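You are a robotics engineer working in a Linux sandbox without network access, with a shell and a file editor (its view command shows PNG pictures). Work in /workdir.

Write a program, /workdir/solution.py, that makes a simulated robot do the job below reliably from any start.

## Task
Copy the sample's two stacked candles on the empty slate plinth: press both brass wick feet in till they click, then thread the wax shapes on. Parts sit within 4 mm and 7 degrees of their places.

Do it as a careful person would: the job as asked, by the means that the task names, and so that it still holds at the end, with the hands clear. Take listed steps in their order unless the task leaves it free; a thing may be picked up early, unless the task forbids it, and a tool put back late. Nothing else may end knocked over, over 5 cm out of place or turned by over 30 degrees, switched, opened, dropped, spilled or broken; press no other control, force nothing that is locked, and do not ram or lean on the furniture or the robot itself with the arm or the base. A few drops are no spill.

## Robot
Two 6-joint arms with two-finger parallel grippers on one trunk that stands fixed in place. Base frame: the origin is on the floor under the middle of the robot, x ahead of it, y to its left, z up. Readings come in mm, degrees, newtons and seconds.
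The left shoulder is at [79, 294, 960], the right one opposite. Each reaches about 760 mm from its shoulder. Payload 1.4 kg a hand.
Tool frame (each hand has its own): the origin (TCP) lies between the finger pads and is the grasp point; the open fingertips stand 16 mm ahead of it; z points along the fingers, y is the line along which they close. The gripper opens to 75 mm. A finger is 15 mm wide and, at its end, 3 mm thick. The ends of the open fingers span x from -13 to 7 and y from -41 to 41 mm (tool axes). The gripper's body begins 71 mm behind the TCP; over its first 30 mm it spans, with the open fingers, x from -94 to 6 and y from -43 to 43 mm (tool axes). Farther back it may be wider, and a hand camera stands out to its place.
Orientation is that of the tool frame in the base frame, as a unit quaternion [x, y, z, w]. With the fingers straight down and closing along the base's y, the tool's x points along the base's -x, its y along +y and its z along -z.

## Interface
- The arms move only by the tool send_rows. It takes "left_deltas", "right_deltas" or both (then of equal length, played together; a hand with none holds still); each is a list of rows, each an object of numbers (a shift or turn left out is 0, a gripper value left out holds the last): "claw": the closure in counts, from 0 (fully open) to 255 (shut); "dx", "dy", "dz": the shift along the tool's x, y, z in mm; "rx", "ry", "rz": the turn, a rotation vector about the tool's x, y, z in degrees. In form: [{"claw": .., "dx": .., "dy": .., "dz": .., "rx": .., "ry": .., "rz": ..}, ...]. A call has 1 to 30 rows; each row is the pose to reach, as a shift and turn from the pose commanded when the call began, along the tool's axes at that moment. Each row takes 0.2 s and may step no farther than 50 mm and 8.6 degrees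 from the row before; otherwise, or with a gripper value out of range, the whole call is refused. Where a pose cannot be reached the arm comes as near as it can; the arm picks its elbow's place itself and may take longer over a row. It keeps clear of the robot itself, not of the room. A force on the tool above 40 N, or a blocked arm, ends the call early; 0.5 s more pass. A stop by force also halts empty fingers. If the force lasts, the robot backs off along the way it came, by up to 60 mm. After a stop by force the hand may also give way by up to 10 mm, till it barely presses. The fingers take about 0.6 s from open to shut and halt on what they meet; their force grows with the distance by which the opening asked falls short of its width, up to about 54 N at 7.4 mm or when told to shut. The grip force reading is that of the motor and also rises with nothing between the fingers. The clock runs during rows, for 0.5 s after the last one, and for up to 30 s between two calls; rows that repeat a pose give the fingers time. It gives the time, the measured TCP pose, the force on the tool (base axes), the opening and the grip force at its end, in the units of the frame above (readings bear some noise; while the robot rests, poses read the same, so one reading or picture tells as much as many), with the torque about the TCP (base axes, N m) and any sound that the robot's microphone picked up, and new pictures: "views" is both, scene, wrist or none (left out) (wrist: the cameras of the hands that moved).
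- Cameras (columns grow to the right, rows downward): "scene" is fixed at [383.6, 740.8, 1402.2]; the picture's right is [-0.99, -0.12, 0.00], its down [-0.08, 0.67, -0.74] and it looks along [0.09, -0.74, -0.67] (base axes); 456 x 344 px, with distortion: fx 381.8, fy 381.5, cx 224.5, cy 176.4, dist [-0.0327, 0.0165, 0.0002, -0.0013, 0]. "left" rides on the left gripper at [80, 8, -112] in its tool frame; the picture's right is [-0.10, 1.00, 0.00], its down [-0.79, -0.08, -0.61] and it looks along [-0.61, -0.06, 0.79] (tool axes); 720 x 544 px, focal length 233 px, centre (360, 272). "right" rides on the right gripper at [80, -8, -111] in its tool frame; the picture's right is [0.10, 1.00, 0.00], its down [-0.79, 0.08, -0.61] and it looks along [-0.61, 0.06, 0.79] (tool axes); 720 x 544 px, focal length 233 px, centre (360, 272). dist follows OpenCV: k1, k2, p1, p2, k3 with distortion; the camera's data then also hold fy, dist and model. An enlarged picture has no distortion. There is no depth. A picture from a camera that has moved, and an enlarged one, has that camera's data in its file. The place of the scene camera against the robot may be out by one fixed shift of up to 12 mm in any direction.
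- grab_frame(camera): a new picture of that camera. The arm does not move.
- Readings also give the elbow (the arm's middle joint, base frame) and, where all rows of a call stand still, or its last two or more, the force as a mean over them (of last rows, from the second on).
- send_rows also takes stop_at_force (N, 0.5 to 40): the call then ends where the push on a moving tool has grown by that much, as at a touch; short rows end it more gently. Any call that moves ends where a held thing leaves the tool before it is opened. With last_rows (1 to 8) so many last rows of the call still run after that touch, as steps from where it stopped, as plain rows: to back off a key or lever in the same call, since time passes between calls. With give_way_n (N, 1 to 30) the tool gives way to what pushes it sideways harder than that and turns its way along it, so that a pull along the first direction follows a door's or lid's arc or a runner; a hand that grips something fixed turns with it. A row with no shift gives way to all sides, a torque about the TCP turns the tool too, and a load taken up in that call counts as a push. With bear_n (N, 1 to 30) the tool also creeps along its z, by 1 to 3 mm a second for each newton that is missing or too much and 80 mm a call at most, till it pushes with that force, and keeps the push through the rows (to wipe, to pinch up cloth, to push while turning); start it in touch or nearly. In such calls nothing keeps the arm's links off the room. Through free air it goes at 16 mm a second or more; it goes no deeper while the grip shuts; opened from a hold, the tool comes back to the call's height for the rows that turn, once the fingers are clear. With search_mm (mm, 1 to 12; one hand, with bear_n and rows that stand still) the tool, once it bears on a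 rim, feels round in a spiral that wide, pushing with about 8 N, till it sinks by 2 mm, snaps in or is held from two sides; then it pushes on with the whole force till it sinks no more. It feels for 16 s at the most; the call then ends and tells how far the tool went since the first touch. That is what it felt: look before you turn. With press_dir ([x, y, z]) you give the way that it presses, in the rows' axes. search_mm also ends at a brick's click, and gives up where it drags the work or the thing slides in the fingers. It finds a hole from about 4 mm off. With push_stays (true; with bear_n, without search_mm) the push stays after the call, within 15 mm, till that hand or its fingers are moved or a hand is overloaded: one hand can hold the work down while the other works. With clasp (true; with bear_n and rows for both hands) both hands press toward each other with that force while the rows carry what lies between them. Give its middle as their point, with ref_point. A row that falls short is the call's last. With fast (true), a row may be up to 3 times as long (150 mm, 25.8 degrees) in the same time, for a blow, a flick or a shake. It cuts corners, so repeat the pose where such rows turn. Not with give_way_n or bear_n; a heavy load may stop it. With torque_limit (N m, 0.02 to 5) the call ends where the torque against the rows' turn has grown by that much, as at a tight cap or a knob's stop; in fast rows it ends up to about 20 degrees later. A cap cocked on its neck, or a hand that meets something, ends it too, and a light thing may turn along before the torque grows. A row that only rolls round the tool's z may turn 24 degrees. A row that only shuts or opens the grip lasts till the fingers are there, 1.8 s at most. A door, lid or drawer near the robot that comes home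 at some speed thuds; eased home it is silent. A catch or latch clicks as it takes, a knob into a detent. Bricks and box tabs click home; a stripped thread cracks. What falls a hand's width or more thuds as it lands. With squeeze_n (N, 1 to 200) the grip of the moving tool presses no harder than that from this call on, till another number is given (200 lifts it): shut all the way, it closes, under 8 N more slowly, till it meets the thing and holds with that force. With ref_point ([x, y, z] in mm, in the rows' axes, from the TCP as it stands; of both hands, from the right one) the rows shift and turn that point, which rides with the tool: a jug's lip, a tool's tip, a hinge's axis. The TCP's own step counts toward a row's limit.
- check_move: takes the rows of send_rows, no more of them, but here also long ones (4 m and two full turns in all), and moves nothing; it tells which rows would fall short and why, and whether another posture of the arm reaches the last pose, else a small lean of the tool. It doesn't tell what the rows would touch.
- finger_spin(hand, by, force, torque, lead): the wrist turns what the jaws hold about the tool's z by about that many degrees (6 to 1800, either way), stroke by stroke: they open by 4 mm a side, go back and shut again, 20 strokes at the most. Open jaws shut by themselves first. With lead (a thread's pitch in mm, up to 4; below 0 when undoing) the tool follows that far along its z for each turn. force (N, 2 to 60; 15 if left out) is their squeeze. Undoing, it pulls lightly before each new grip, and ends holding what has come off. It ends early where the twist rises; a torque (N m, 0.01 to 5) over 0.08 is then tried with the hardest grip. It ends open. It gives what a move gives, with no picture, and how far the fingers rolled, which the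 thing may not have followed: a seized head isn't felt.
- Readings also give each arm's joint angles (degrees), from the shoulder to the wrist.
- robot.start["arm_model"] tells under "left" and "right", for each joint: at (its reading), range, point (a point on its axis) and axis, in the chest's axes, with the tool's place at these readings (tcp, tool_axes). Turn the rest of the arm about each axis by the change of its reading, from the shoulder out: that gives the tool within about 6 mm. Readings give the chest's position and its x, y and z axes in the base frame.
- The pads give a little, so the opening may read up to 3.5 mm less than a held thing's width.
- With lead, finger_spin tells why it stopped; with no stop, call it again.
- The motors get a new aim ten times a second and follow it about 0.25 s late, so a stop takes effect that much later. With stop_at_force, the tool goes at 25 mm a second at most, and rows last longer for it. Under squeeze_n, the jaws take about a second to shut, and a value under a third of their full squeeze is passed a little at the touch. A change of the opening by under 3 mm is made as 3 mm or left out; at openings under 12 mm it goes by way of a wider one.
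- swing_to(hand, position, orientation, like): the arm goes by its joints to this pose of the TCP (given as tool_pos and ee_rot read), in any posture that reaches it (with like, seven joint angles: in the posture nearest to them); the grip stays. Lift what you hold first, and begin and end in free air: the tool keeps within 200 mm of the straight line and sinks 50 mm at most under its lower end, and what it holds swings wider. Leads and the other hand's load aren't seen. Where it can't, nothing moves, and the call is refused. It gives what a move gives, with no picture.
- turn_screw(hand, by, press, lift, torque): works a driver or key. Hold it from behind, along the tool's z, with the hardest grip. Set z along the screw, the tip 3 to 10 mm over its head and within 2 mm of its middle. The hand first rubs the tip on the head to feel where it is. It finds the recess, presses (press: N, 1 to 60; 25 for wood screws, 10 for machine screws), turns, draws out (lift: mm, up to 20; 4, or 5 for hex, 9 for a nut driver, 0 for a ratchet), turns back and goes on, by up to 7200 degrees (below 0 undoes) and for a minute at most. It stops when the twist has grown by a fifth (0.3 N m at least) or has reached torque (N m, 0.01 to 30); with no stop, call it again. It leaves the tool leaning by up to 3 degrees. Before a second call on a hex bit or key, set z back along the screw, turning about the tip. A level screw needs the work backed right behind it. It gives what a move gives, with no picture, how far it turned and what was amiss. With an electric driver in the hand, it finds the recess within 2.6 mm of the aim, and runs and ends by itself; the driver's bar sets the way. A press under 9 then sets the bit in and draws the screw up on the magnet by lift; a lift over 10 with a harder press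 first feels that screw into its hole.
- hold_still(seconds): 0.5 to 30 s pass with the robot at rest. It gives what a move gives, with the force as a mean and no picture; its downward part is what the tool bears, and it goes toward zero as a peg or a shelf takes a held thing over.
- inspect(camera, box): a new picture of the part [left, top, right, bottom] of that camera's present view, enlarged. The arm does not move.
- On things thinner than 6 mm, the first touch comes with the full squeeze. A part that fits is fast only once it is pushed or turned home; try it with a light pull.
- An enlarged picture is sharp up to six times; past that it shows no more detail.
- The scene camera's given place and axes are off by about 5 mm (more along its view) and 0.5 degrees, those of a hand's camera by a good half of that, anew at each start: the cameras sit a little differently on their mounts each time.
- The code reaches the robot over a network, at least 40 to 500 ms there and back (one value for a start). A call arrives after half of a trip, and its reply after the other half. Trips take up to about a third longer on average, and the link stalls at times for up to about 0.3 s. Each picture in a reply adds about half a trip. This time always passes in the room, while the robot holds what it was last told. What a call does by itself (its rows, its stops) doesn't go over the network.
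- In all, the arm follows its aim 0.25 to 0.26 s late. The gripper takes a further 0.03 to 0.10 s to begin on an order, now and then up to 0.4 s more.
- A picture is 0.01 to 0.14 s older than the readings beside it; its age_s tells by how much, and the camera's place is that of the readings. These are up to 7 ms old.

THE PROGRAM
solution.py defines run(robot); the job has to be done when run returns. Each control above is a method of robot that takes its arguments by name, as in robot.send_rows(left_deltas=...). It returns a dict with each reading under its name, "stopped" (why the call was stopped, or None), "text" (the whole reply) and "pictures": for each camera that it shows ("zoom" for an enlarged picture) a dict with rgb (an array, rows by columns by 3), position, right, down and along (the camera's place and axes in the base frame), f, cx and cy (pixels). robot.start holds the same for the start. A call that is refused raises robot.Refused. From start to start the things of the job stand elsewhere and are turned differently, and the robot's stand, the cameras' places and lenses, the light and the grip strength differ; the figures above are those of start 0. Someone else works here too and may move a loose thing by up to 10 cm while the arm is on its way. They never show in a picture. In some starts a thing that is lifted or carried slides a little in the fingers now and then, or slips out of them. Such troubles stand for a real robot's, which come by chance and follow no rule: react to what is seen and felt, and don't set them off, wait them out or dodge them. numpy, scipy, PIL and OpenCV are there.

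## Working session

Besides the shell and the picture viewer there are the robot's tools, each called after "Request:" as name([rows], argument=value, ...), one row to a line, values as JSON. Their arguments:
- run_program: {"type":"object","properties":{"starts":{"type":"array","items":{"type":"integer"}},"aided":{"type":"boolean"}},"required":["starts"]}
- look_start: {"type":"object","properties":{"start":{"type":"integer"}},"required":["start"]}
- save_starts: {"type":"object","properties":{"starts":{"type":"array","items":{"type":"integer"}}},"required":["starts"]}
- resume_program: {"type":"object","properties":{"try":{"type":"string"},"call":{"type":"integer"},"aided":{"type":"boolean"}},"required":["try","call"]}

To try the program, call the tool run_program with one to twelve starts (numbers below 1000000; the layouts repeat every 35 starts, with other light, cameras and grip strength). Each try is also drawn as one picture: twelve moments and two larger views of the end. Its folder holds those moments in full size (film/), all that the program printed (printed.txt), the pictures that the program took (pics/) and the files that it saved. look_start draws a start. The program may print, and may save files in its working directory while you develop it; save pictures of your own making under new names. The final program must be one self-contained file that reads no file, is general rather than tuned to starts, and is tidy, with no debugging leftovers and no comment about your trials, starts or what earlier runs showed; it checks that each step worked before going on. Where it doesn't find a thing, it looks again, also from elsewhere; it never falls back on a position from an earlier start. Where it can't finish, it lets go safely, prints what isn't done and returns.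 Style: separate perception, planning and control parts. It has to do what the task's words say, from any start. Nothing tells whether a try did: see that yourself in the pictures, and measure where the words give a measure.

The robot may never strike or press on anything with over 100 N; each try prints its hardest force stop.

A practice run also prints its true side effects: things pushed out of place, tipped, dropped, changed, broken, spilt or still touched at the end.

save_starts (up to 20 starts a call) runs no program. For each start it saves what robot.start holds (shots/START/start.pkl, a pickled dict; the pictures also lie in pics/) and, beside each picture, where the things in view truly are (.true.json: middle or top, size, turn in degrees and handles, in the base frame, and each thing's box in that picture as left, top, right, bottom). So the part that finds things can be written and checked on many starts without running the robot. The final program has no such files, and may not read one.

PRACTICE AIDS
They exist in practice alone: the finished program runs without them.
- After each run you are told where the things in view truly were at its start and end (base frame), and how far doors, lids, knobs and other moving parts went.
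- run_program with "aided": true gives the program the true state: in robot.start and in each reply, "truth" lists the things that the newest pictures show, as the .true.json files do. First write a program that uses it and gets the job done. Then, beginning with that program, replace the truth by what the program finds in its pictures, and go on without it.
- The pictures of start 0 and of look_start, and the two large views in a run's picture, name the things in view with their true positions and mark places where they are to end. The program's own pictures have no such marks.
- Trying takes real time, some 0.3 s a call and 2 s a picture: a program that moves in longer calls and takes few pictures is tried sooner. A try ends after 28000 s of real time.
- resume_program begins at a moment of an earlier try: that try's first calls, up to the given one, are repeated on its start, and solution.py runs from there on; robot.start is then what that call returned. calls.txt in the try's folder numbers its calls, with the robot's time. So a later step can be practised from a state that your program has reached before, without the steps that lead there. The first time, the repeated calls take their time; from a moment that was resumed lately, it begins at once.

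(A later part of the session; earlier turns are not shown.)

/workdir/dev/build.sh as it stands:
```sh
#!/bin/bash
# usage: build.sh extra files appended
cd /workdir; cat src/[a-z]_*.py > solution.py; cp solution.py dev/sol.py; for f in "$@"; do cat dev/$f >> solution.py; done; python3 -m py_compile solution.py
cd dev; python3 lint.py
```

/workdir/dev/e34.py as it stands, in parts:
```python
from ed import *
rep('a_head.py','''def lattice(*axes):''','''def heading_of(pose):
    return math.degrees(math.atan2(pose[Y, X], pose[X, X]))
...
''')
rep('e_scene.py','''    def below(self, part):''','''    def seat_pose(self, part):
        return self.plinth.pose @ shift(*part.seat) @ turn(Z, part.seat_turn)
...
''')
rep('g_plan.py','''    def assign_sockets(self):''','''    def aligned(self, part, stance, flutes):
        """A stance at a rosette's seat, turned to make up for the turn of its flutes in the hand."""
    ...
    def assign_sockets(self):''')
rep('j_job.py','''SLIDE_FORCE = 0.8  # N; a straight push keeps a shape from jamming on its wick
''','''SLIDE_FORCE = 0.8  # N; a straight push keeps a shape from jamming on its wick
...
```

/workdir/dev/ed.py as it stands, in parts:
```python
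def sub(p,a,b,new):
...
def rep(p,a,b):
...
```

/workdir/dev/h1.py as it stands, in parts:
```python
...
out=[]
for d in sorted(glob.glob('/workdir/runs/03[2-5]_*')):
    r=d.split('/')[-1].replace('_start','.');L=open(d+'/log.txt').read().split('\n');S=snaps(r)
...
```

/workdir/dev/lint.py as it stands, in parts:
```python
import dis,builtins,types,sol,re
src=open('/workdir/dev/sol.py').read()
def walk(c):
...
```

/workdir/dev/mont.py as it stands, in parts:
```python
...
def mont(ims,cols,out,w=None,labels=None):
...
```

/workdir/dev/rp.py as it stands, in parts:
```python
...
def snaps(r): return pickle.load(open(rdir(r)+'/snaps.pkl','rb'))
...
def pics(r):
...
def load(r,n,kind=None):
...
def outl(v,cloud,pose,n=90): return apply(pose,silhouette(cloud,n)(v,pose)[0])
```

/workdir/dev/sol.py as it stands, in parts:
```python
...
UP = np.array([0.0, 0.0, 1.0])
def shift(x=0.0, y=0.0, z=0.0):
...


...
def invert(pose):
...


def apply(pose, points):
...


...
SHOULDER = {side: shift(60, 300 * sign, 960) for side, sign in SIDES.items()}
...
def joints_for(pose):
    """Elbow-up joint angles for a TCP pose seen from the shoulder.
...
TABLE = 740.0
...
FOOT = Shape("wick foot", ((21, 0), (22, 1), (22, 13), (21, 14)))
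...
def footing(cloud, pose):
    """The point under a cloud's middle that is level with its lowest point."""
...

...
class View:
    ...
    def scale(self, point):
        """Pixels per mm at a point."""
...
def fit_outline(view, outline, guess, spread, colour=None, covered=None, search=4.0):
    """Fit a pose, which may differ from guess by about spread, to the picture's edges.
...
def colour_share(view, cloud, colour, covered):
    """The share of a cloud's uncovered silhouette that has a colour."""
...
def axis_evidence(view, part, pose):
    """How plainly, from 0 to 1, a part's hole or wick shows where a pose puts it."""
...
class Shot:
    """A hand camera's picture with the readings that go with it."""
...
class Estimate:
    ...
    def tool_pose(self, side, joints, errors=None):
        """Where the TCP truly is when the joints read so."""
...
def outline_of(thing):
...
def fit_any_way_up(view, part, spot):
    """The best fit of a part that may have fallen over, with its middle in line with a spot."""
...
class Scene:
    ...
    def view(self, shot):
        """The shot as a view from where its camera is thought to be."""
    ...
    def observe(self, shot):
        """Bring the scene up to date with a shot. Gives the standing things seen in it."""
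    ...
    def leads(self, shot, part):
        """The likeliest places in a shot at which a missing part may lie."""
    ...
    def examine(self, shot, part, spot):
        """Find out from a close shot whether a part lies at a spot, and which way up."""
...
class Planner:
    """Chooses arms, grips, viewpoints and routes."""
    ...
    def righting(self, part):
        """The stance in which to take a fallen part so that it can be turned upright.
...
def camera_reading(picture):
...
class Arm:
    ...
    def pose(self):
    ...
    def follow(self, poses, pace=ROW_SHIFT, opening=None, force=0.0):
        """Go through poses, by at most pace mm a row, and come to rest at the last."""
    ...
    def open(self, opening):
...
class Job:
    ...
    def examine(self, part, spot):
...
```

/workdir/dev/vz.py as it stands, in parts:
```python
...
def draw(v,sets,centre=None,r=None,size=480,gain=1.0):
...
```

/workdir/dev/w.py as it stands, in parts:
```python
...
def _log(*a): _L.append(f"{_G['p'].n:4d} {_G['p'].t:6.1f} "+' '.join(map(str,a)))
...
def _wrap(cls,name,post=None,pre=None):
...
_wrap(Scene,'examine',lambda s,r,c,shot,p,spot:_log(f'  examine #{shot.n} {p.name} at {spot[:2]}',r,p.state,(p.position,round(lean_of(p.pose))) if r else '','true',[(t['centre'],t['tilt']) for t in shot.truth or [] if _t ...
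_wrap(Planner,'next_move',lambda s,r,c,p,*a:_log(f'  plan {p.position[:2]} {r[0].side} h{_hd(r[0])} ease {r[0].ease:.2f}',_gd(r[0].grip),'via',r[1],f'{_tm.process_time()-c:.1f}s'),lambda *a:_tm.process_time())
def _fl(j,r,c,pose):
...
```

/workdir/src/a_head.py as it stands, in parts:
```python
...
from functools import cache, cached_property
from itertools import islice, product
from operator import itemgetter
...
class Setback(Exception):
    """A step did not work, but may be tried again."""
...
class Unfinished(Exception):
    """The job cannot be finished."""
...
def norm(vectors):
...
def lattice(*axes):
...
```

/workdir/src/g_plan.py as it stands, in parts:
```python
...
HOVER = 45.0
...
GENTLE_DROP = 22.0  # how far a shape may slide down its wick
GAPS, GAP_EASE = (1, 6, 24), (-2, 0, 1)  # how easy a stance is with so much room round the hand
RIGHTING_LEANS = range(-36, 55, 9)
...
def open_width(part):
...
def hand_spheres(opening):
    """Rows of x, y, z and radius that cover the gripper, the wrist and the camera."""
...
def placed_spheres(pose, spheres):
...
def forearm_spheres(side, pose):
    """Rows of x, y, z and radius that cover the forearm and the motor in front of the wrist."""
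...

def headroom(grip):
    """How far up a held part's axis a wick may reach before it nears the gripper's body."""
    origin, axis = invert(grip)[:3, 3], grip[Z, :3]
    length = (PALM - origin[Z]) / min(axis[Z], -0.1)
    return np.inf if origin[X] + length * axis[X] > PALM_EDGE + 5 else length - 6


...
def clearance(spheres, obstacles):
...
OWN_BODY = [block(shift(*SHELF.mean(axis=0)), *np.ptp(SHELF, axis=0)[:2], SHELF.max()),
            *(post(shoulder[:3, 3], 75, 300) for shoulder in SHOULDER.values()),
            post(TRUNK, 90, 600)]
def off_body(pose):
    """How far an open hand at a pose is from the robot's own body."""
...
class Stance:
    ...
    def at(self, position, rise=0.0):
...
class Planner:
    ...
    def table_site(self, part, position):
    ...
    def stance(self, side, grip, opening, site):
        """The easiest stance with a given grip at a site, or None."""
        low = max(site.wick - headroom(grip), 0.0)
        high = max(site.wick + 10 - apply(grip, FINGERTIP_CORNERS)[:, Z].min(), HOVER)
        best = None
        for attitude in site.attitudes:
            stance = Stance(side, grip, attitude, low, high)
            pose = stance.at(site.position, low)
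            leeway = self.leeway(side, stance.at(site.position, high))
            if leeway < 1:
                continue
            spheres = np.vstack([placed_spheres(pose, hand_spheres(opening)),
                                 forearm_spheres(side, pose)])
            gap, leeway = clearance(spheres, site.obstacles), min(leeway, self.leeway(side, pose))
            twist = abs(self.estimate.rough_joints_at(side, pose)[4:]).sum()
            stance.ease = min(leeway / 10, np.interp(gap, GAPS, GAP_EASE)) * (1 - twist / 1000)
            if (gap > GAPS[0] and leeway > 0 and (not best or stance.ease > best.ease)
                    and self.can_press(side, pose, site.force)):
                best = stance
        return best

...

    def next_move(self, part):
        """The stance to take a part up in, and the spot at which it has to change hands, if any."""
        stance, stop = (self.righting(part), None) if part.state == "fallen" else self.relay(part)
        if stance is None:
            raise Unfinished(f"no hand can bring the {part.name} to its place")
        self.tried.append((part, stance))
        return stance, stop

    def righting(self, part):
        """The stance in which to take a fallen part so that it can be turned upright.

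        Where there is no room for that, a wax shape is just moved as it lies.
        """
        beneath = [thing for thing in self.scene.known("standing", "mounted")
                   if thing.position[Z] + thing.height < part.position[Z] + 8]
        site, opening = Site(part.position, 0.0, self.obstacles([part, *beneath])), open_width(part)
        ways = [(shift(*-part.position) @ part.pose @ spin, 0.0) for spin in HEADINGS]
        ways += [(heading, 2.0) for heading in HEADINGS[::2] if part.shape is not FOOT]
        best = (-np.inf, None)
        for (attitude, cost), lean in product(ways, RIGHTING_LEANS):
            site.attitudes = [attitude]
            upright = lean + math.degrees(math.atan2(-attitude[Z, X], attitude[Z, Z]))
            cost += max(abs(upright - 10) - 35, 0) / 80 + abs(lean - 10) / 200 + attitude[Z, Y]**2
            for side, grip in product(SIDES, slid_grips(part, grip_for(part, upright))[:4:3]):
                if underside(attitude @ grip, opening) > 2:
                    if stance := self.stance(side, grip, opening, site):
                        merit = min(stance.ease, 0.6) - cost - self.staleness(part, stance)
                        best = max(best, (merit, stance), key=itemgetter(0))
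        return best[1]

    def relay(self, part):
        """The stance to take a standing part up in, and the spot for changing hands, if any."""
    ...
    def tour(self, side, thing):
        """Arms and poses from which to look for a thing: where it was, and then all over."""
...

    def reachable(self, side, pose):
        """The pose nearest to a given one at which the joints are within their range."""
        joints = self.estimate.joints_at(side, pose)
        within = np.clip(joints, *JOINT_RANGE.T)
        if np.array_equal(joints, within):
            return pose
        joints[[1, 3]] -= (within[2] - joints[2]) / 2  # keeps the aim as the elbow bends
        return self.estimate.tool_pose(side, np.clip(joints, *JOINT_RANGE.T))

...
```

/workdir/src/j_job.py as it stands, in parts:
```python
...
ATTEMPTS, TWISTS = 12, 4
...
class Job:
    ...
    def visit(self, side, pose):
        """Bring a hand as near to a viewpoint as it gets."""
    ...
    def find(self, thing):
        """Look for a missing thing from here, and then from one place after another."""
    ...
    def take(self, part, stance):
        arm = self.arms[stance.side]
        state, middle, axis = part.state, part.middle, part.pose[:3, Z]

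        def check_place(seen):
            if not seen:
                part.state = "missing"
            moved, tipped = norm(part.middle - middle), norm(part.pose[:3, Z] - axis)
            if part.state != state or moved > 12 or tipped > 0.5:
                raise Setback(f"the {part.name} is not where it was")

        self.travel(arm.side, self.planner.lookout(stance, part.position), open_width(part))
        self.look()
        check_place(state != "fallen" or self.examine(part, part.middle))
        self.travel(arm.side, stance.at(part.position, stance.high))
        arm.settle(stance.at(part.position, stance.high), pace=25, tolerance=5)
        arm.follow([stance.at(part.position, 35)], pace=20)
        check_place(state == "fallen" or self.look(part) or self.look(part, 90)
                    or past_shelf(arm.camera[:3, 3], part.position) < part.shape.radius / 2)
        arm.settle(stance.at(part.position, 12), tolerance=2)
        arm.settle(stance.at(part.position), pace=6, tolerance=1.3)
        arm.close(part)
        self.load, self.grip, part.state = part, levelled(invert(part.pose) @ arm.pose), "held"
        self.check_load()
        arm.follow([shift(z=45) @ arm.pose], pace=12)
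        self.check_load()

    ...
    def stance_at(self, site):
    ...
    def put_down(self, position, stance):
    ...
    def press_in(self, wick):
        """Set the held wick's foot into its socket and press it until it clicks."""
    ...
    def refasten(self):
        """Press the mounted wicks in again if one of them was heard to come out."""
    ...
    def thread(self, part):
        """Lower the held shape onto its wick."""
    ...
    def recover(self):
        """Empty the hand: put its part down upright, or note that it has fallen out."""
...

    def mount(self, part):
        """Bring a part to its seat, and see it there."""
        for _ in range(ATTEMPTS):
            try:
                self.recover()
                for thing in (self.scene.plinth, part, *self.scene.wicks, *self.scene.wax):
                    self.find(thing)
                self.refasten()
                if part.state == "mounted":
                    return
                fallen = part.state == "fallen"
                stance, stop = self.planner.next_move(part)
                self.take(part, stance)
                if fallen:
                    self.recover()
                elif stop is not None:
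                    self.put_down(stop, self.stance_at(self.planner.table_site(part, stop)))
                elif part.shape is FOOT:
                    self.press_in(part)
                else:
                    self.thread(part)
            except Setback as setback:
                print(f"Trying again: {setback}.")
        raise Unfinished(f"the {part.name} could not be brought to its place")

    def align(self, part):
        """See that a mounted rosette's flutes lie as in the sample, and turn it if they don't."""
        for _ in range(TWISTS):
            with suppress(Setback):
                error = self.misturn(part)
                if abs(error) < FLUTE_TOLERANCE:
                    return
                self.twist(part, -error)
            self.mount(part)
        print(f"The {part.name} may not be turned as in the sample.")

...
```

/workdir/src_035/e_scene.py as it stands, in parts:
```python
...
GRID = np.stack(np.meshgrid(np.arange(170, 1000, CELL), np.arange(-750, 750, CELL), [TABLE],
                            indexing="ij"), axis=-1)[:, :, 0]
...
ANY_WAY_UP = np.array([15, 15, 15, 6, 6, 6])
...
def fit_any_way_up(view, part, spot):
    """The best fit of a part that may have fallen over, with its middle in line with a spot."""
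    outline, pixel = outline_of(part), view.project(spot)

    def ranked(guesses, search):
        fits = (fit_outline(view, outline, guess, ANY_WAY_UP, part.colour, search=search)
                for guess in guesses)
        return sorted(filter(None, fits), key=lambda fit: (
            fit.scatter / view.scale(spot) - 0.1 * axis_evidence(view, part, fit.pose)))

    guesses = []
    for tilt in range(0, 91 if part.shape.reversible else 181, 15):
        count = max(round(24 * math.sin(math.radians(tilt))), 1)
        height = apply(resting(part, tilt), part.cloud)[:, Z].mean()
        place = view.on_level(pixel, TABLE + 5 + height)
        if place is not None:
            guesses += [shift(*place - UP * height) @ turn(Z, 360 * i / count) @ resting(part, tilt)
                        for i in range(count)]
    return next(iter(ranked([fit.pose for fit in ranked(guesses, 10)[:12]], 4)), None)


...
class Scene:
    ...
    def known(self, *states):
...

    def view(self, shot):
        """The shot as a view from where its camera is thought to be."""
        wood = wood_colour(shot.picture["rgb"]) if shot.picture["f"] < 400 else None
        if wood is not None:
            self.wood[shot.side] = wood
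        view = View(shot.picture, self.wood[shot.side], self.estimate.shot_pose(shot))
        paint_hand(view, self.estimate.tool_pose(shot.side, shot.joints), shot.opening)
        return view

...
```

Request:
run_program(starts=[202,206,211], aided=true)

```text
start 202: the program ran to its end; ended at 776 s after 452 calls; force stops 0; side effects: none; picture: runs/037_start202/film.png
truly, at the start (base frame, mm): empty slate plinth middle [371.0, 34.0, 750.0], turned -177.0 degrees; red wax disc middle [577.0, -161.0, 748.0], turned -103.0 degrees; cream wax rosette middle [345.0, 198.0, 749.0], turned -63.0 degrees; green wax saucer middle [440.0, -423.0, 751.0], turned 98.0 degrees; yellow wax disc middle [435.0, 189.0, 748.0], turned 132.0 degrees; pink wax rosette middle [344.0, -82.0, 749.0], turned -69.0 degrees; blue wax cone middle [282.0, 299.0, 753.0], turned -96.0 degrees; teal wax disc middle [471.0, 294.0, 748.0], turned 80.0 degrees; orange wax ball middle [489.0, -277.0, 755.0], turned 57.0 degrees; purple wax rosette middle [416.0, -95.0, 749.0], turned -93.0 degrees; cream wax saucer middle [560.0, 0.0, 751.0], turned 71.0 degrees; red wax ball middle [292.0, -166.0, 755.0], turned 82.0 degrees; footed wick middle [494.0, -74.0, 811.0], turned 10.0 degrees; footed wick middle [404.0, -177.0, 811.0], turned -169.0 degrees; finished sample middle [676.0, 217.0, 818.0], turned -74.0 degrees
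truly, at the end (base frame, mm): empty slate plinth middle [371.0, 34.0, 750.0], turned -177.0 degrees; red wax disc middle [424.0, 37.0, 777.0], turned 61.0 degrees; cream wax rosette middle [424.0, 37.0, 794.0], turned -89.0 degrees; green wax saucer middle [423.0, 36.0, 814.0], turned -157.0 degrees; yellow wax disc middle [423.0, 36.0, 833.0], turned 113.0 degrees; pink wax rosette middle [423.0, 36.0, 850.0], turned -66.0 degrees; blue wax cone middle [422.0, 37.0, 872.0], turned -16.0 degrees; teal wax disc middle [318.0, 30.0, 777.0], turned -101.0 degrees; orange wax ball middle [319.0, 31.0, 800.0], turned 137.0 degrees; purple wax rosette middle [319.0, 30.0, 824.0], turned -41.0 degrees; cream wax saucer middle [319.0, 30.0, 844.0], turned 131.0 degrees; red wax ball middle [319.0, 31.0, 870.0], turned 152.0 degrees; footed wick middle [423.0, 37.0, 826.0], turned 9.0 degrees; footed wick middle [319.0, 31.0, 826.0], turned -145.0 degrees
RESULT OK [-2, -2, 1] calls 452 t 776.1 cpu 27

start 206: the program ran to its end; ended at 1018 s after 564 calls; force stops 0; side effects: none; picture: runs/037_start206/film.png
truly, at the start (base frame, mm): empty slate plinth middle [590.0, 28.0, 750.0], turned -22.0 degrees; red wax disc middle [609.0, -420.0, 748.0], turned -48.0 degrees; cream wax rosette middle [383.0, 120.0, 749.0], turned -97.0 degrees; green wax saucer middle [500.0, -445.0, 751.0], turned 147.0 degrees; yellow wax disc middle [392.0, 250.0, 748.0], turned 165.0 degrees; pink wax rosette middle [414.0, -247.0, 749.0], turned -101.0 degrees; blue wax cone middle [380.0, -8.0, 753.0], turned 77.0 degrees; teal wax disc middle [636.0, 339.0, 748.0], turned -6.0 degrees; orange wax ball middle [486.0, -128.0, 755.0], turned -7.0 degrees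; purple wax rosette middle [522.0, -196.0, 749.0], turned -85.0 degrees; cream wax saucer middle [518.0, 260.0, 751.0], turned 177.0 degrees; red wax ball middle [416.0, -149.0, 755.0], turned -100.0 degrees; footed wick middle [673.0, 190.0, 811.0], turned -169.0 degrees; footed wick middle [662.0, -130.0, 811.0], turned -99.0 degrees
truly, at the end (base frame, mm): empty slate plinth middle [590.0, 28.0, 750.0], turned -22.0 degrees; red wax disc middle [541.0, 47.0, 777.0], turned 13.0 degrees; cream wax rosette middle [540.0, 47.0, 794.0], turned 91.0 degrees; green wax saucer middle [540.0, 47.0, 814.0], turned -144.0 degrees; yellow wax disc middle [541.0, 47.0, 833.0], turned -55.0 degrees; pink wax rosette middle [541.0, 48.0, 850.0], turned -44.0 degrees; blue wax cone middle [541.0, 48.0, 872.0], turned 114.0 degrees; teal wax disc middle [637.0, 9.0, 777.0], turned -46.0 degrees; orange wax ball middle [637.0, 9.0, 800.0], turned -76.0 degrees; purple wax rosette middle [638.0, 9.0, 824.0], turned -69.0 degrees; cream wax saucer middle [637.0, 9.0, 844.0], turned 145.0 degrees; red wax ball middle [637.0, 9.0, 870.0], turned -140.0 degrees; footed wick middle [541.0, 47.0, 826.0], turned 172.0 degrees; footed wick middle [638.0, 9.0, 826.0], turned -87.0 degrees
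Trying again: stopped in row 11 (right hand): the held thing left the tool; the commanded pose is now the measured one.
Trying again: the blue cone is not where it was.
RESULT OK [0, 0, -2] calls 564 t 1018.3 cpu 42

start 211: the program ran to its end; ended at 928 s after 495 calls; force stops 0; side effects: none; picture: runs/037_start211/film.png
truly, at the start (base frame, mm): empty slate plinth middle [574.0, 110.0, 750.0], turned -96.0 degrees; red wax disc middle [531.0, -231.0, 748.0], turned 147.0 degrees; cream wax rosette middle [432.0, 260.0, 749.0], turned -64.0 degrees; green wax saucer middle [414.0, 76.0, 751.0], turned 114.0 degrees; yellow wax disc middle [599.0, 529.0, 748.0], turned -172.0 degrees; pink wax rosette middle [386.0, -45.0, 749.0], turned -117.0 degrees; blue wax cone middle [424.0, 373.0, 753.0], turned 64.0 degrees; teal wax disc middle [560.0, 400.0, 748.0], turned -36.0 degrees; orange wax ball middle [600.0, -45.0, 755.0], turned 7.0 degrees; purple wax rosette middle [467.0, -92.0, 749.0], turned -117.0 degrees; cream wax saucer middle [335.0, 36.0, 751.0], turned 102.0 degrees; red wax ball middle [674.0, -48.0, 755.0], turned -43.0 degrees; footed wick middle [421.0, 534.0, 811.0], turned -58.0 degrees; footed wick middle [390.0, -345.0, 811.0], turned 151.0 degrees
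truly, at the end (base frame, mm): empty slate plinth middle [574.0, 110.0, 750.0], turned -96.0 degrees; red wax disc middle [579.0, 162.0, 777.0], turned 176.0 degrees; cream wax rosette middle [579.0, 162.0, 794.0], turned -29.0 degrees; green wax saucer middle [579.0, 162.0, 814.0], turned 164.0 degrees; yellow wax disc middle [579.0, 162.0, 833.0], turned 147.0 degrees; pink wax rosette middle [580.0, 162.0, 850.0], turned -74.0 degrees; blue wax cone middle [580.0, 161.0, 872.0], turned 25.0 degrees; teal wax disc middle [567.0, 59.0, 777.0], turned -16.0 degrees; orange wax ball middle [567.0, 59.0, 800.0], turned -3.0 degrees; purple wax rosette middle [568.0, 58.0, 824.0], turned -96.0 degrees; cream wax saucer middle [568.0, 59.0, 844.0], turned 3.0 degrees; red wax ball middle [567.0, 58.0, 870.0], turned -33.0 degrees; footed wick middle [580.0, 162.0, 826.0], turned -107.0 degrees; footed wick middle [568.0, 59.0, 826.0], turned -97.0 degrees
RESULT OK [0, 0, 0] calls 495 t 927.4 cpu 25
```

```bash
cd /workdir/dev; cat > r206.py <<'EOF'
from rp import *
import json
np.set_printoptions(precision=1,suppress=True,linewidth=200)
def shots(r,ref):
    mounts=pickle.loads(next(iter(snaps(ref).values()))['state'])['mounts'];out={}
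    for n,f in pics(r).items():
        j=json.load(open(f[:-4]+'.json'));out[n]=dict(j,rgb=cv2.imread(f)[...,::-1].copy())
    def get(n,side,opening):
        p=out[n];s=Shot(side,joints_for(invert(SHOULDER[side])@camera_reading(p)@invert(mounts[side])),opening,p);return s
    return get
get=shots('36.206','37.206')
S=snaps('37.206');n0=next(n for (n,k),s in sorted(S.items()) if k=='grip' and s['side']=='left' and s['args'][0]>12)
sc,_,(w,g)=load('37.206',n0,'grip')
sh=get(98,'left',75);t=sc.estimate.tool_pose('left',sh.joints);print('hand',t[:3,3],t[:3,2]);w.pose,w.state=shift(*t[:2,3],TABLE),'missing'
ims=[]
for a,op in ((98,75),(101,26),(104,26)):
    sh=get(a,'left',op);sc.observe(sh);spots=sc.leads(sh,w) if w.state=='missing' else [w.middle]
    sh=get(a+1,'left',op);print(a,sc.estimate.tool_pose('left',sh.joints)[:3,3],spots,sc.examine(sh,w,spots[0]),w.state,w.pose[:3,3],w.pose[:3,2].round(2).tolist(),sc.plinth.state)
    v=sc.view(sh);ims.append(draw(v,[outl(v,w.cloud,w.pose),apply(w.pose,UP*np.arange(14,142,8)[:,None])],w.middle,65,380,1.3))
    if w.state=='fallen':
        st=Planner(sc).righting(w);print('  righting',st and (st.side,st.ease))
    if a==101 and __name__=='__main__': w.state='missing'
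if __name__=='__main__': mont(ims,3,'../a.png')
EOF
python3 r206.py
```

```text
hand [542.3  49.6 838.5] [ 0.6 -0.4 -0.7]
98 [541.3  49.3 837.4] [array([497.5,  74.9, 750. ])] False missing [542.3  49.6 740. ] [0.0, 0.0, 1.0] standing
101 [508.2  73.1 940.1] [array([490. ,  78.9, 750. ])] True fallen [493.4  78.4 754.9] [-0.64, 0.26, 0.73] standing
  righting ('left', np.float64(0.9903622825092009))
104 [461.4  94.1 975.6] [array([491. ,  78.4, 750. ])] True fallen [492.7  79.2 757.4] [-0.1, -0.01, -0.99] standing
  righting None
```

View /workdir/a.png

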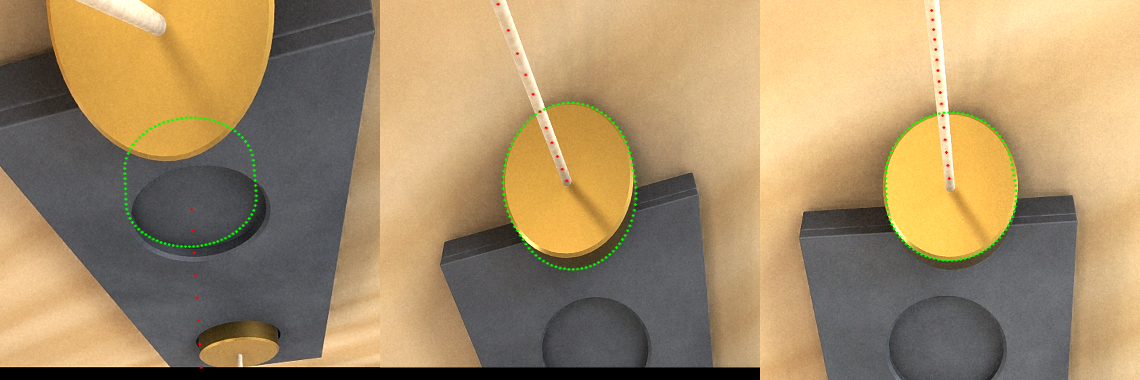

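```bash
cd /workdir && cp -r src src_036 && cd dev && python3 - <<'EOF'
from ed import *
rep('e_scene.py','''        fits = (fit_outline(view, outline, guess, ANY_WAY_UP, part.colour, search=search)
                for guess in guesses)
        return sorted(filter(None, fits), key=lambda fit: (
''','''        fits = (fit_outline(view, outline, guess, ANY_WAY_UP, part.colour, search=search)
                for guess in guesses)
        possible = (fit for fit in fits
                    if fit and apply(fit.pose, UP * part.height)[Z] > TABLE - 25)
        return sorted(possible, key=lambda fit: (
''')
rep('e_scene.py','''    def view(self, shot):''','''    def from_edge(self, points):
        """How far points lie within the rim of the table, as far as that has been seen."""
        top = cv2.morphologyEx(self.explained.astype(np.uint8), cv2.MORPH_OPEN, np.ones((15, 15)))
        rim = cv2.convexHull(GRID[top > 0][:, :2].astype(np.float32))
        return np.array([cv2.pointPolygonTest(rim, (x, y), True) for x, y, _ in points])

    def view(self, shot):''')
rep('g_plan.py','''GAPS, GAP_EASE =''','''ROLLING_ROOM = 180.0  # how far from the table's edge a part is best lifted high
GAPS, GAP_EASE =''')
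rep('g_plan.py','''def headroom(grip):''','''def arm_spheres(side, pose, opening):
    return np.vstack([placed_spheres(pose, hand_spheres(opening)), forearm_spheres(side, pose)])


def headroom(grip):''')
rep('g_plan.py','''            spheres = np.vstack([placed_spheres(pose, hand_spheres(opening)),
                                 forearm_spheres(side, pose)])
            gap, leeway = clearance(spheres, site.obstacles), min(leeway, self.leeway(side, pose))
''','''            gap = clearance(arm_spheres(side, pose, opening), site.obstacles)
            leeway = min(leeway, self.leeway(side, pose))
''')
sub('g_plan.py','''    def next_move(self, part):''','''    def righting(''','''    def next_move(self, part):
        """The stance to take a part up in, if any, and the spot for changing hands, if any."""
        stance, stop = (self.righting(part), None) if part.state == "fallen" else self.relay(part)
        if stance:
            self.tried.append((part, stance))
        return stance, stop

''')
rep('g_plan.py','''    def reachable(self, side, pose):''','''    def inland(self, side, start, part, grip):
        """Poses that bring a lifted part away from the table's edge, where there is room."""
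        start, obstacles = shift(z=HOVER) @ start, self.obstacles([part])
        load = np.pad(apply(invert(grip), part.cloud), ((0, 0), (0, 1)))

        def free(pose):
            spheres = [arm_spheres(side, pose, open_width(part)), placed_spheres(pose, load)]
            return self.leeway(side, pose) > 2 and clearance(np.vstack(spheres), obstacles) > 25

        steps = lattice(range(-120, 121, 30), range(-120, 121, 30), (0,))
        room = np.minimum(self.scene.from_edge(start[:3, 3] + steps), ROLLING_ROOM)
        for step in takewhile(np.any, steps[np.argsort(norm(steps) / 3 - room)]):
            if all(free(shift(*partway) @ start) for partway in np.linspace(0, step, 7)):
                return [start, shift(*step) @ start]
        return []

    def reachable(self, side, pose):''')
rep('a_head.py','import islice, product','import islice, product, takewhile')
rep('j_job.py','''        arm.follow([shift(z=45) @ arm.pose], pace=12)
''','''        lifted = shift(z=HOVER) @ arm.pose
        arm.follow([lifted, *self.planner.inland(arm.side, lifted, part, self.grip)], pace=12)
''')
sub('j_job.py','''    def mount(self, part):''','''    def align(''','''    def advance(self, part, stance, stop):
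        """Take a part up and set it upright, pass it on by way of a stop, or put it on its seat."""
        fallen = part.state == "fallen"
        self.take(part, stance)
        if fallen:
            self.recover()
        elif stop is not None:
            self.put_down(stop, self.stance_at(self.planner.table_site(part, stop)))
        elif part.shape is FOOT:
            self.press_in(part)
        else:
            self.thread(part)

    def mount(self, part):
        """Bring a part to its seat, and see it there."""
        viewpoints = self.planner.tour(self.arm.side, part)
        for _ in range(ATTEMPTS):
            try:
                self.recover()
                for thing in (self.scene.plinth, part, *self.scene.wicks, *self.scene.wax):
                    self.find(thing)
                self.refasten()
                if part.state == "mounted":
                    return
                stance, stop = self.planner.next_move(part)
                if stance is None:
                    self.visit(*next(viewpoints))
                    part.state = "missing"
                    raise Setback(f"no hand can take the {part.name} as it seems to lie")
                self.advance(part, stance, stop)
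            except Setback as setback:
                print(f"Trying again: {setback}.")
        raise Unfinished(f"the {part.name} could not be brought to its place")

''')
s=open('/workdir/dev/w.py').read()
s=s.replace("_wrap(Planner,'next_move',lambda s,r,c,p,*a:_log(","_wrap(Planner,'inland',lambda s,r,c,sd,st,*a:_log('  inland',s.scene.from_edge([st[:3,3]]),(r[1]-r[0])[:2,3] if r else None))\n_wrap(Planner,'next_move',lambda s,r,c,p,*a:r[0] and _log(")
open('/workdir/dev/w.py','w').write(s)
EOF
./build.sh w.py; python3 r206.py; cat > i1.py <<'EOF'
from rp import *
import time
done=set();E=[];M=[];T=[]
for d in sorted(glob.glob('/workdir/runs/03[2-5]_*')):
    r=d.split('/')[-1].replace('_start','.');S=snaps(r)
    n0=next(n for (n,k),s in sorted(S.items()) if k=='grip');sc,sh,_=load(r,n0,'grip')
    e=sc.from_edge([p.position for p in sc.known('standing') if p.shape]);E.append(round(e.min()))
    seen=set()
    for (n,k),s in sorted(S.items()):
        if k=='grip' and s['args'][0] not in seen and s['args'][0]<13:
            seen.add(s['args'][0]);pos=sc.things[s['args'][0]].position
            e0=sc.from_edge([pos])[0]
            if e0>150: continue
            s2,sh,(p,g)=load(r,n,k);pl=Planner(s2);st=pl.stance(sh.side,g,open_width(p),pl.table_site(p,pos))
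            if not st: continue
            t0=time.time();w=pl.inland(sh.side,st.at(pos,45),p,g);T.append(time.time()-t0);M.append((e0,s2.from_edge([w[1][:3,3]])[0] if w else e0))
print(sorted(E));M=np.array(M);print(len(M),np.percentile(M,[10,25,50,75],axis=0).T.round(),max(T))
EOF
python3 i1.py
```

```text
hand [542.3  49.6 838.5] [ 0.6 -0.4 -0.7]
98 [541.3  49.3 837.4] [array([497.5,  74.9, 750. ])] False missing [542.3  49.6 740. ] [0.0, 0.0, 1.0] standing
101 [508.2  73.1 940.1] [array([490. ,  78.9, 750. ])] True fallen [493.4  78.4 754.9] [-0.64, 0.26, 0.73] standing
  righting ('left', np.float64(0.9903622825092009))
104 [461.4  94.1 975.6] [array([491. ,  78.4, 750. ])] False missing [493.4  78.4 754.9] [-0.64, 0.26, 0.73] standing
[32, 33, 34, 35, 37, 40, 42, 42, 46, 51, 54, 55, 55, 56, 57, 59, 59, 59, 61, 62, 62, 63, 63, 63, 65, 70, 70, 70, 71, 72, 72, 72, 72, 73, 77, 78, 80, 82, 83, 83, 85, 85, 100, 103]
169 [[ 58.  71.  95. 119.]
 [ 62.  85. 134. 178.]] 0.1922922134399414
```

```bash
cd /workdir/dev; cat > r2.py <<'EOF'
from r206 import *
w.pose[:]=w.pose;spot=w.middle
def desc(f): print('  ',f.pose[:3,3],f.pose[:3,2].round(2).tolist(),'sup %.2f sc %.3f ev %.2f rise %.1f share %.2f'%(f.support,f.scatter/v.scale(spot),axis_evidence(v,w,f.pose),footing(w.cloud,f.pose)[2]-740,colour_share(v,apply(f.pose,w.cloud),'brass',v.hand)))
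desc(fit_any_way_up(v,w,spot))
for s in (1.5,4,10): desc(fit_outline(v,outline_of(w),w.pose,ANY_WAY_UP,'brass',search=s))
EOF
python3 r2.py | tail -4; cat > i2.py <<'EOF'
from rp import *
from collections import Counter
C=Counter()
for d in sorted(glob.glob('/workdir/runs/03[45]_*')):
    r=d.split('/')[-1].replace('_start','.');S=snaps(r)
    n0=next(n for (n,k),s in sorted(S.items()) if k=='grip');sc,sh,_=load(r,n0,'grip');seen=set()
    for (n,k),s in sorted(S.items()):
        if k=='grip' and s['args'][0] not in seen and s['args'][0]<13:
            seen.add(s['args'][0]);pos=sc.things[s['args'][0]].position;e0=sc.from_edge([pos])[0]
            if e0>110: continue
            s2,sh,(p,g)=load(r,n,k);pl=Planner(s2);st=pl.stance(sh.side,g,open_width(p),pl.table_site(p,pos))
            if not st or pl.inland(sh.side,st.at(pos,45),p,g): C['ok']+=1;continue
            ob=pl.obstacles([p]);P=st.at(pos,90);sp=np.vstack([arm_spheres(sh.side,P,open_width(p)),np.pad(apply(P@invert(g),p.cloud),((0,0),(0,1)))])
            cl=[clearance(sp,[o]) for o in ob];print(r,p.name[:5],round(e0),'lee',round(pl.leeway(sh.side,P)),round(pl.leeway(sh.side,shift(60)@P)),'cl',round(min(cl)),int(np.argmin(cl))-len(ob),end=' | ')
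print(C)
EOF
python3 i2.py
```

```text
   [497.1  77.1 745.7] [-0.77, 0.3, 0.56] sup 0.91 sc 0.153 ev 1.00 rise -12.0 share 0.93
   [493.2  78.9 754.8] [-0.61, 0.25, 0.75] sup 0.93 sc 0.073 ev 1.00 rise 0.9 share 0.93
   [493.2  78.9 754.8] [-0.61, 0.25, 0.75] sup 0.93 sc 0.073 ev 1.00 rise 0.9 share 0.93
   [493.2  78.9 754.8] [-0.61, 0.26, 0.75] sup 0.93 sc 0.073 ev 1.00 rise 0.8 share 0.93
034.108 yello 75 lee 39 43 cl 9 -4 | 034.108 blue  99 lee 21 27 cl -35 -4 | 034.114 cream 85 lee 37 34 cl -21 -4 | 034.81 green 70 lee 35 28 cl 1 -3 | 034.82 red b 92 lee 25 28 cl -29 -3 | 034.83 green 85 lee 42 41 cl 19 -3 | 034.84 red d 88 lee 31 26 cl -7 -3 | 034.84 orang 78 lee 31 26 cl -9 -3 | 034.84 pink  72 lee 33 29 cl 10 -3 | 034.89 pink  42 lee 19 31 cl -35 -3 | 035.124 pink  40 lee 19 31 cl -35 -3 | 035.143 yello 75 lee 40 43 cl 8 -4 | 035.143 blue  95 lee 20 23 cl -35 -4 | 035.149 cream 83 lee 37 34 cl -23 -4 | 035.85 cream 32 lee 27 28 cl -25 -4 | 035.85 pink  65 lee 27 22 cl 1 -3 | 035.86 pink  83 lee 43 47 cl -2 -3 | 035.88 red d 62 lee -1 -17 cl 46 -5 | 035.88 cream 68 lee 30 27 cl -16 -4 | 035.88 pink  58 lee 7 -14 cl 45 -20 | 035.90 green 56 lee 29 25 cl -3 -3 | 035.90 yello 72 lee 32 28 cl 13 -4 | 035.91 yello 103 lee 12 9 cl -35 -4 | 035.91 red b 104 lee 26 20 cl 16 -3 | 035.92 yello 87 lee 35 50 cl -27 -4 | 035.92 cream 86 lee 47 47 cl 13 -4 | 035.93 cream 59 lee 32 27 cl -4 -4 | 035.93 yello 84 lee 38 50 cl -15 -4 | Counter({'ok': 20})
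```

```bash
cd /workdir/dev && python3 - <<'EOF'
from ed import *
rep('e_scene.py','''    return next(iter(ranked([fit.pose for fit in ranked(guesses, 10)[:12]], 4)), None)
''','''    guesses = [fit.pose for fit in ranked(guesses, 10)[:12]]
    if part.state == "fallen":
        guesses.append(part.pose)
    return next(iter(ranked(guesses, 4)), None)
''')
sub('g_plan.py','''        start, obstacles = shift(z=HOVER) @ start''','''        steps = lattice(range(-120''','''        start, obstacles = shift(z=HOVER) @ start, set(self.obstacles([part])) - set(OWN_BODY)
        load = np.pad(apply(invert(grip), part.cloud), ((0, 0), (0, 1)))

        def free(pose):
            spheres = [arm_spheres(side, pose, open_width(part)), placed_spheres(pose, load)]
            gap = min(clearance(np.vstack(spheres), obstacles), off_body(pose))
            return gap > 25 and self.leeway(side, pose) > 2

''')
EOF
./build.sh w.py; sed -i "s/    if a==101 and __name__=='__main__': w.state='missing'//" r206.py; python3 r206.py | tail -2; python3 i1.py | tail -2; cat d.py
```

```text
104 [461.4  94.1 975.6] [array([489. ,  80.2, 760. ])] True fallen [493.2  78.9 754.8] [-0.61, 0.25, 0.75] standing
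  righting ('left', np.float64(0.99063651210599))
169 [[ 58.  71.  95. 119.]
 [ 96. 170. 178. 188.]] 0.20815300941467285

# dev only: let go of the load now and then, to exercise the recovery
import random as _rd
def _follow(arm,poses,pace=ROW_SHIFT,opening=None,force=0.0,f=Arm.follow):
    job=_G['job'];R=_G.setdefault('rng',_rd.Random(round(job.arms['left'].robot.start['pictures']['left']['f']*1000)+SEED))
    part=job.load;n=_G.get('drops',0)
    if part and n<MOST and len(poses)>12 and part.shape.name in RATE and R.random()<RATE[part.shape.name] and _G.setdefault('dropped',[]).count(part)<1:
        k=R.randrange(2,len(poses)-6)
        if norm(poses[k+3][:2,3]-job.scene.plinth.position[:2])>NEAR:
            _G['drops']=n+1;_G['dropped'].append(part);_log('PROVOKED',part.name,poses[k+3][:3,3])
            f(arm,poses[:k]);f(arm,poses[k:k+4],opening=arm.opening+9)
            raise Setback('dropped')
    return f(arm,poses,pace,opening,force)
Arm.follow=_follow
SEED,MOST,NEAR=0,4,120
RATE={'wick foot':.6,'ball':.6,'cone':.9,'saucer':.25,'disc':.08,'rosette':.1}
```

```bash
cd /workdir/dev && sed -i 's/^SEED,MOST,NEAR=.*/SEED,MOST,NEAR=1,4,0/; s/^RATE=.*/RATE={"wick foot":.9,"ball":.4,"cone":.6,"saucer":.2,"disc":.1,"rosette":.15}/; s/len(poses)>12/len(poses)>9/; s/k=R.randrange(2,len(poses)-6)/k=R.randrange(max(2,len(poses)\/\/3),len(poses)-4)/' d.py && ./build.sh w.py d.py
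```

```text
(no output)
```

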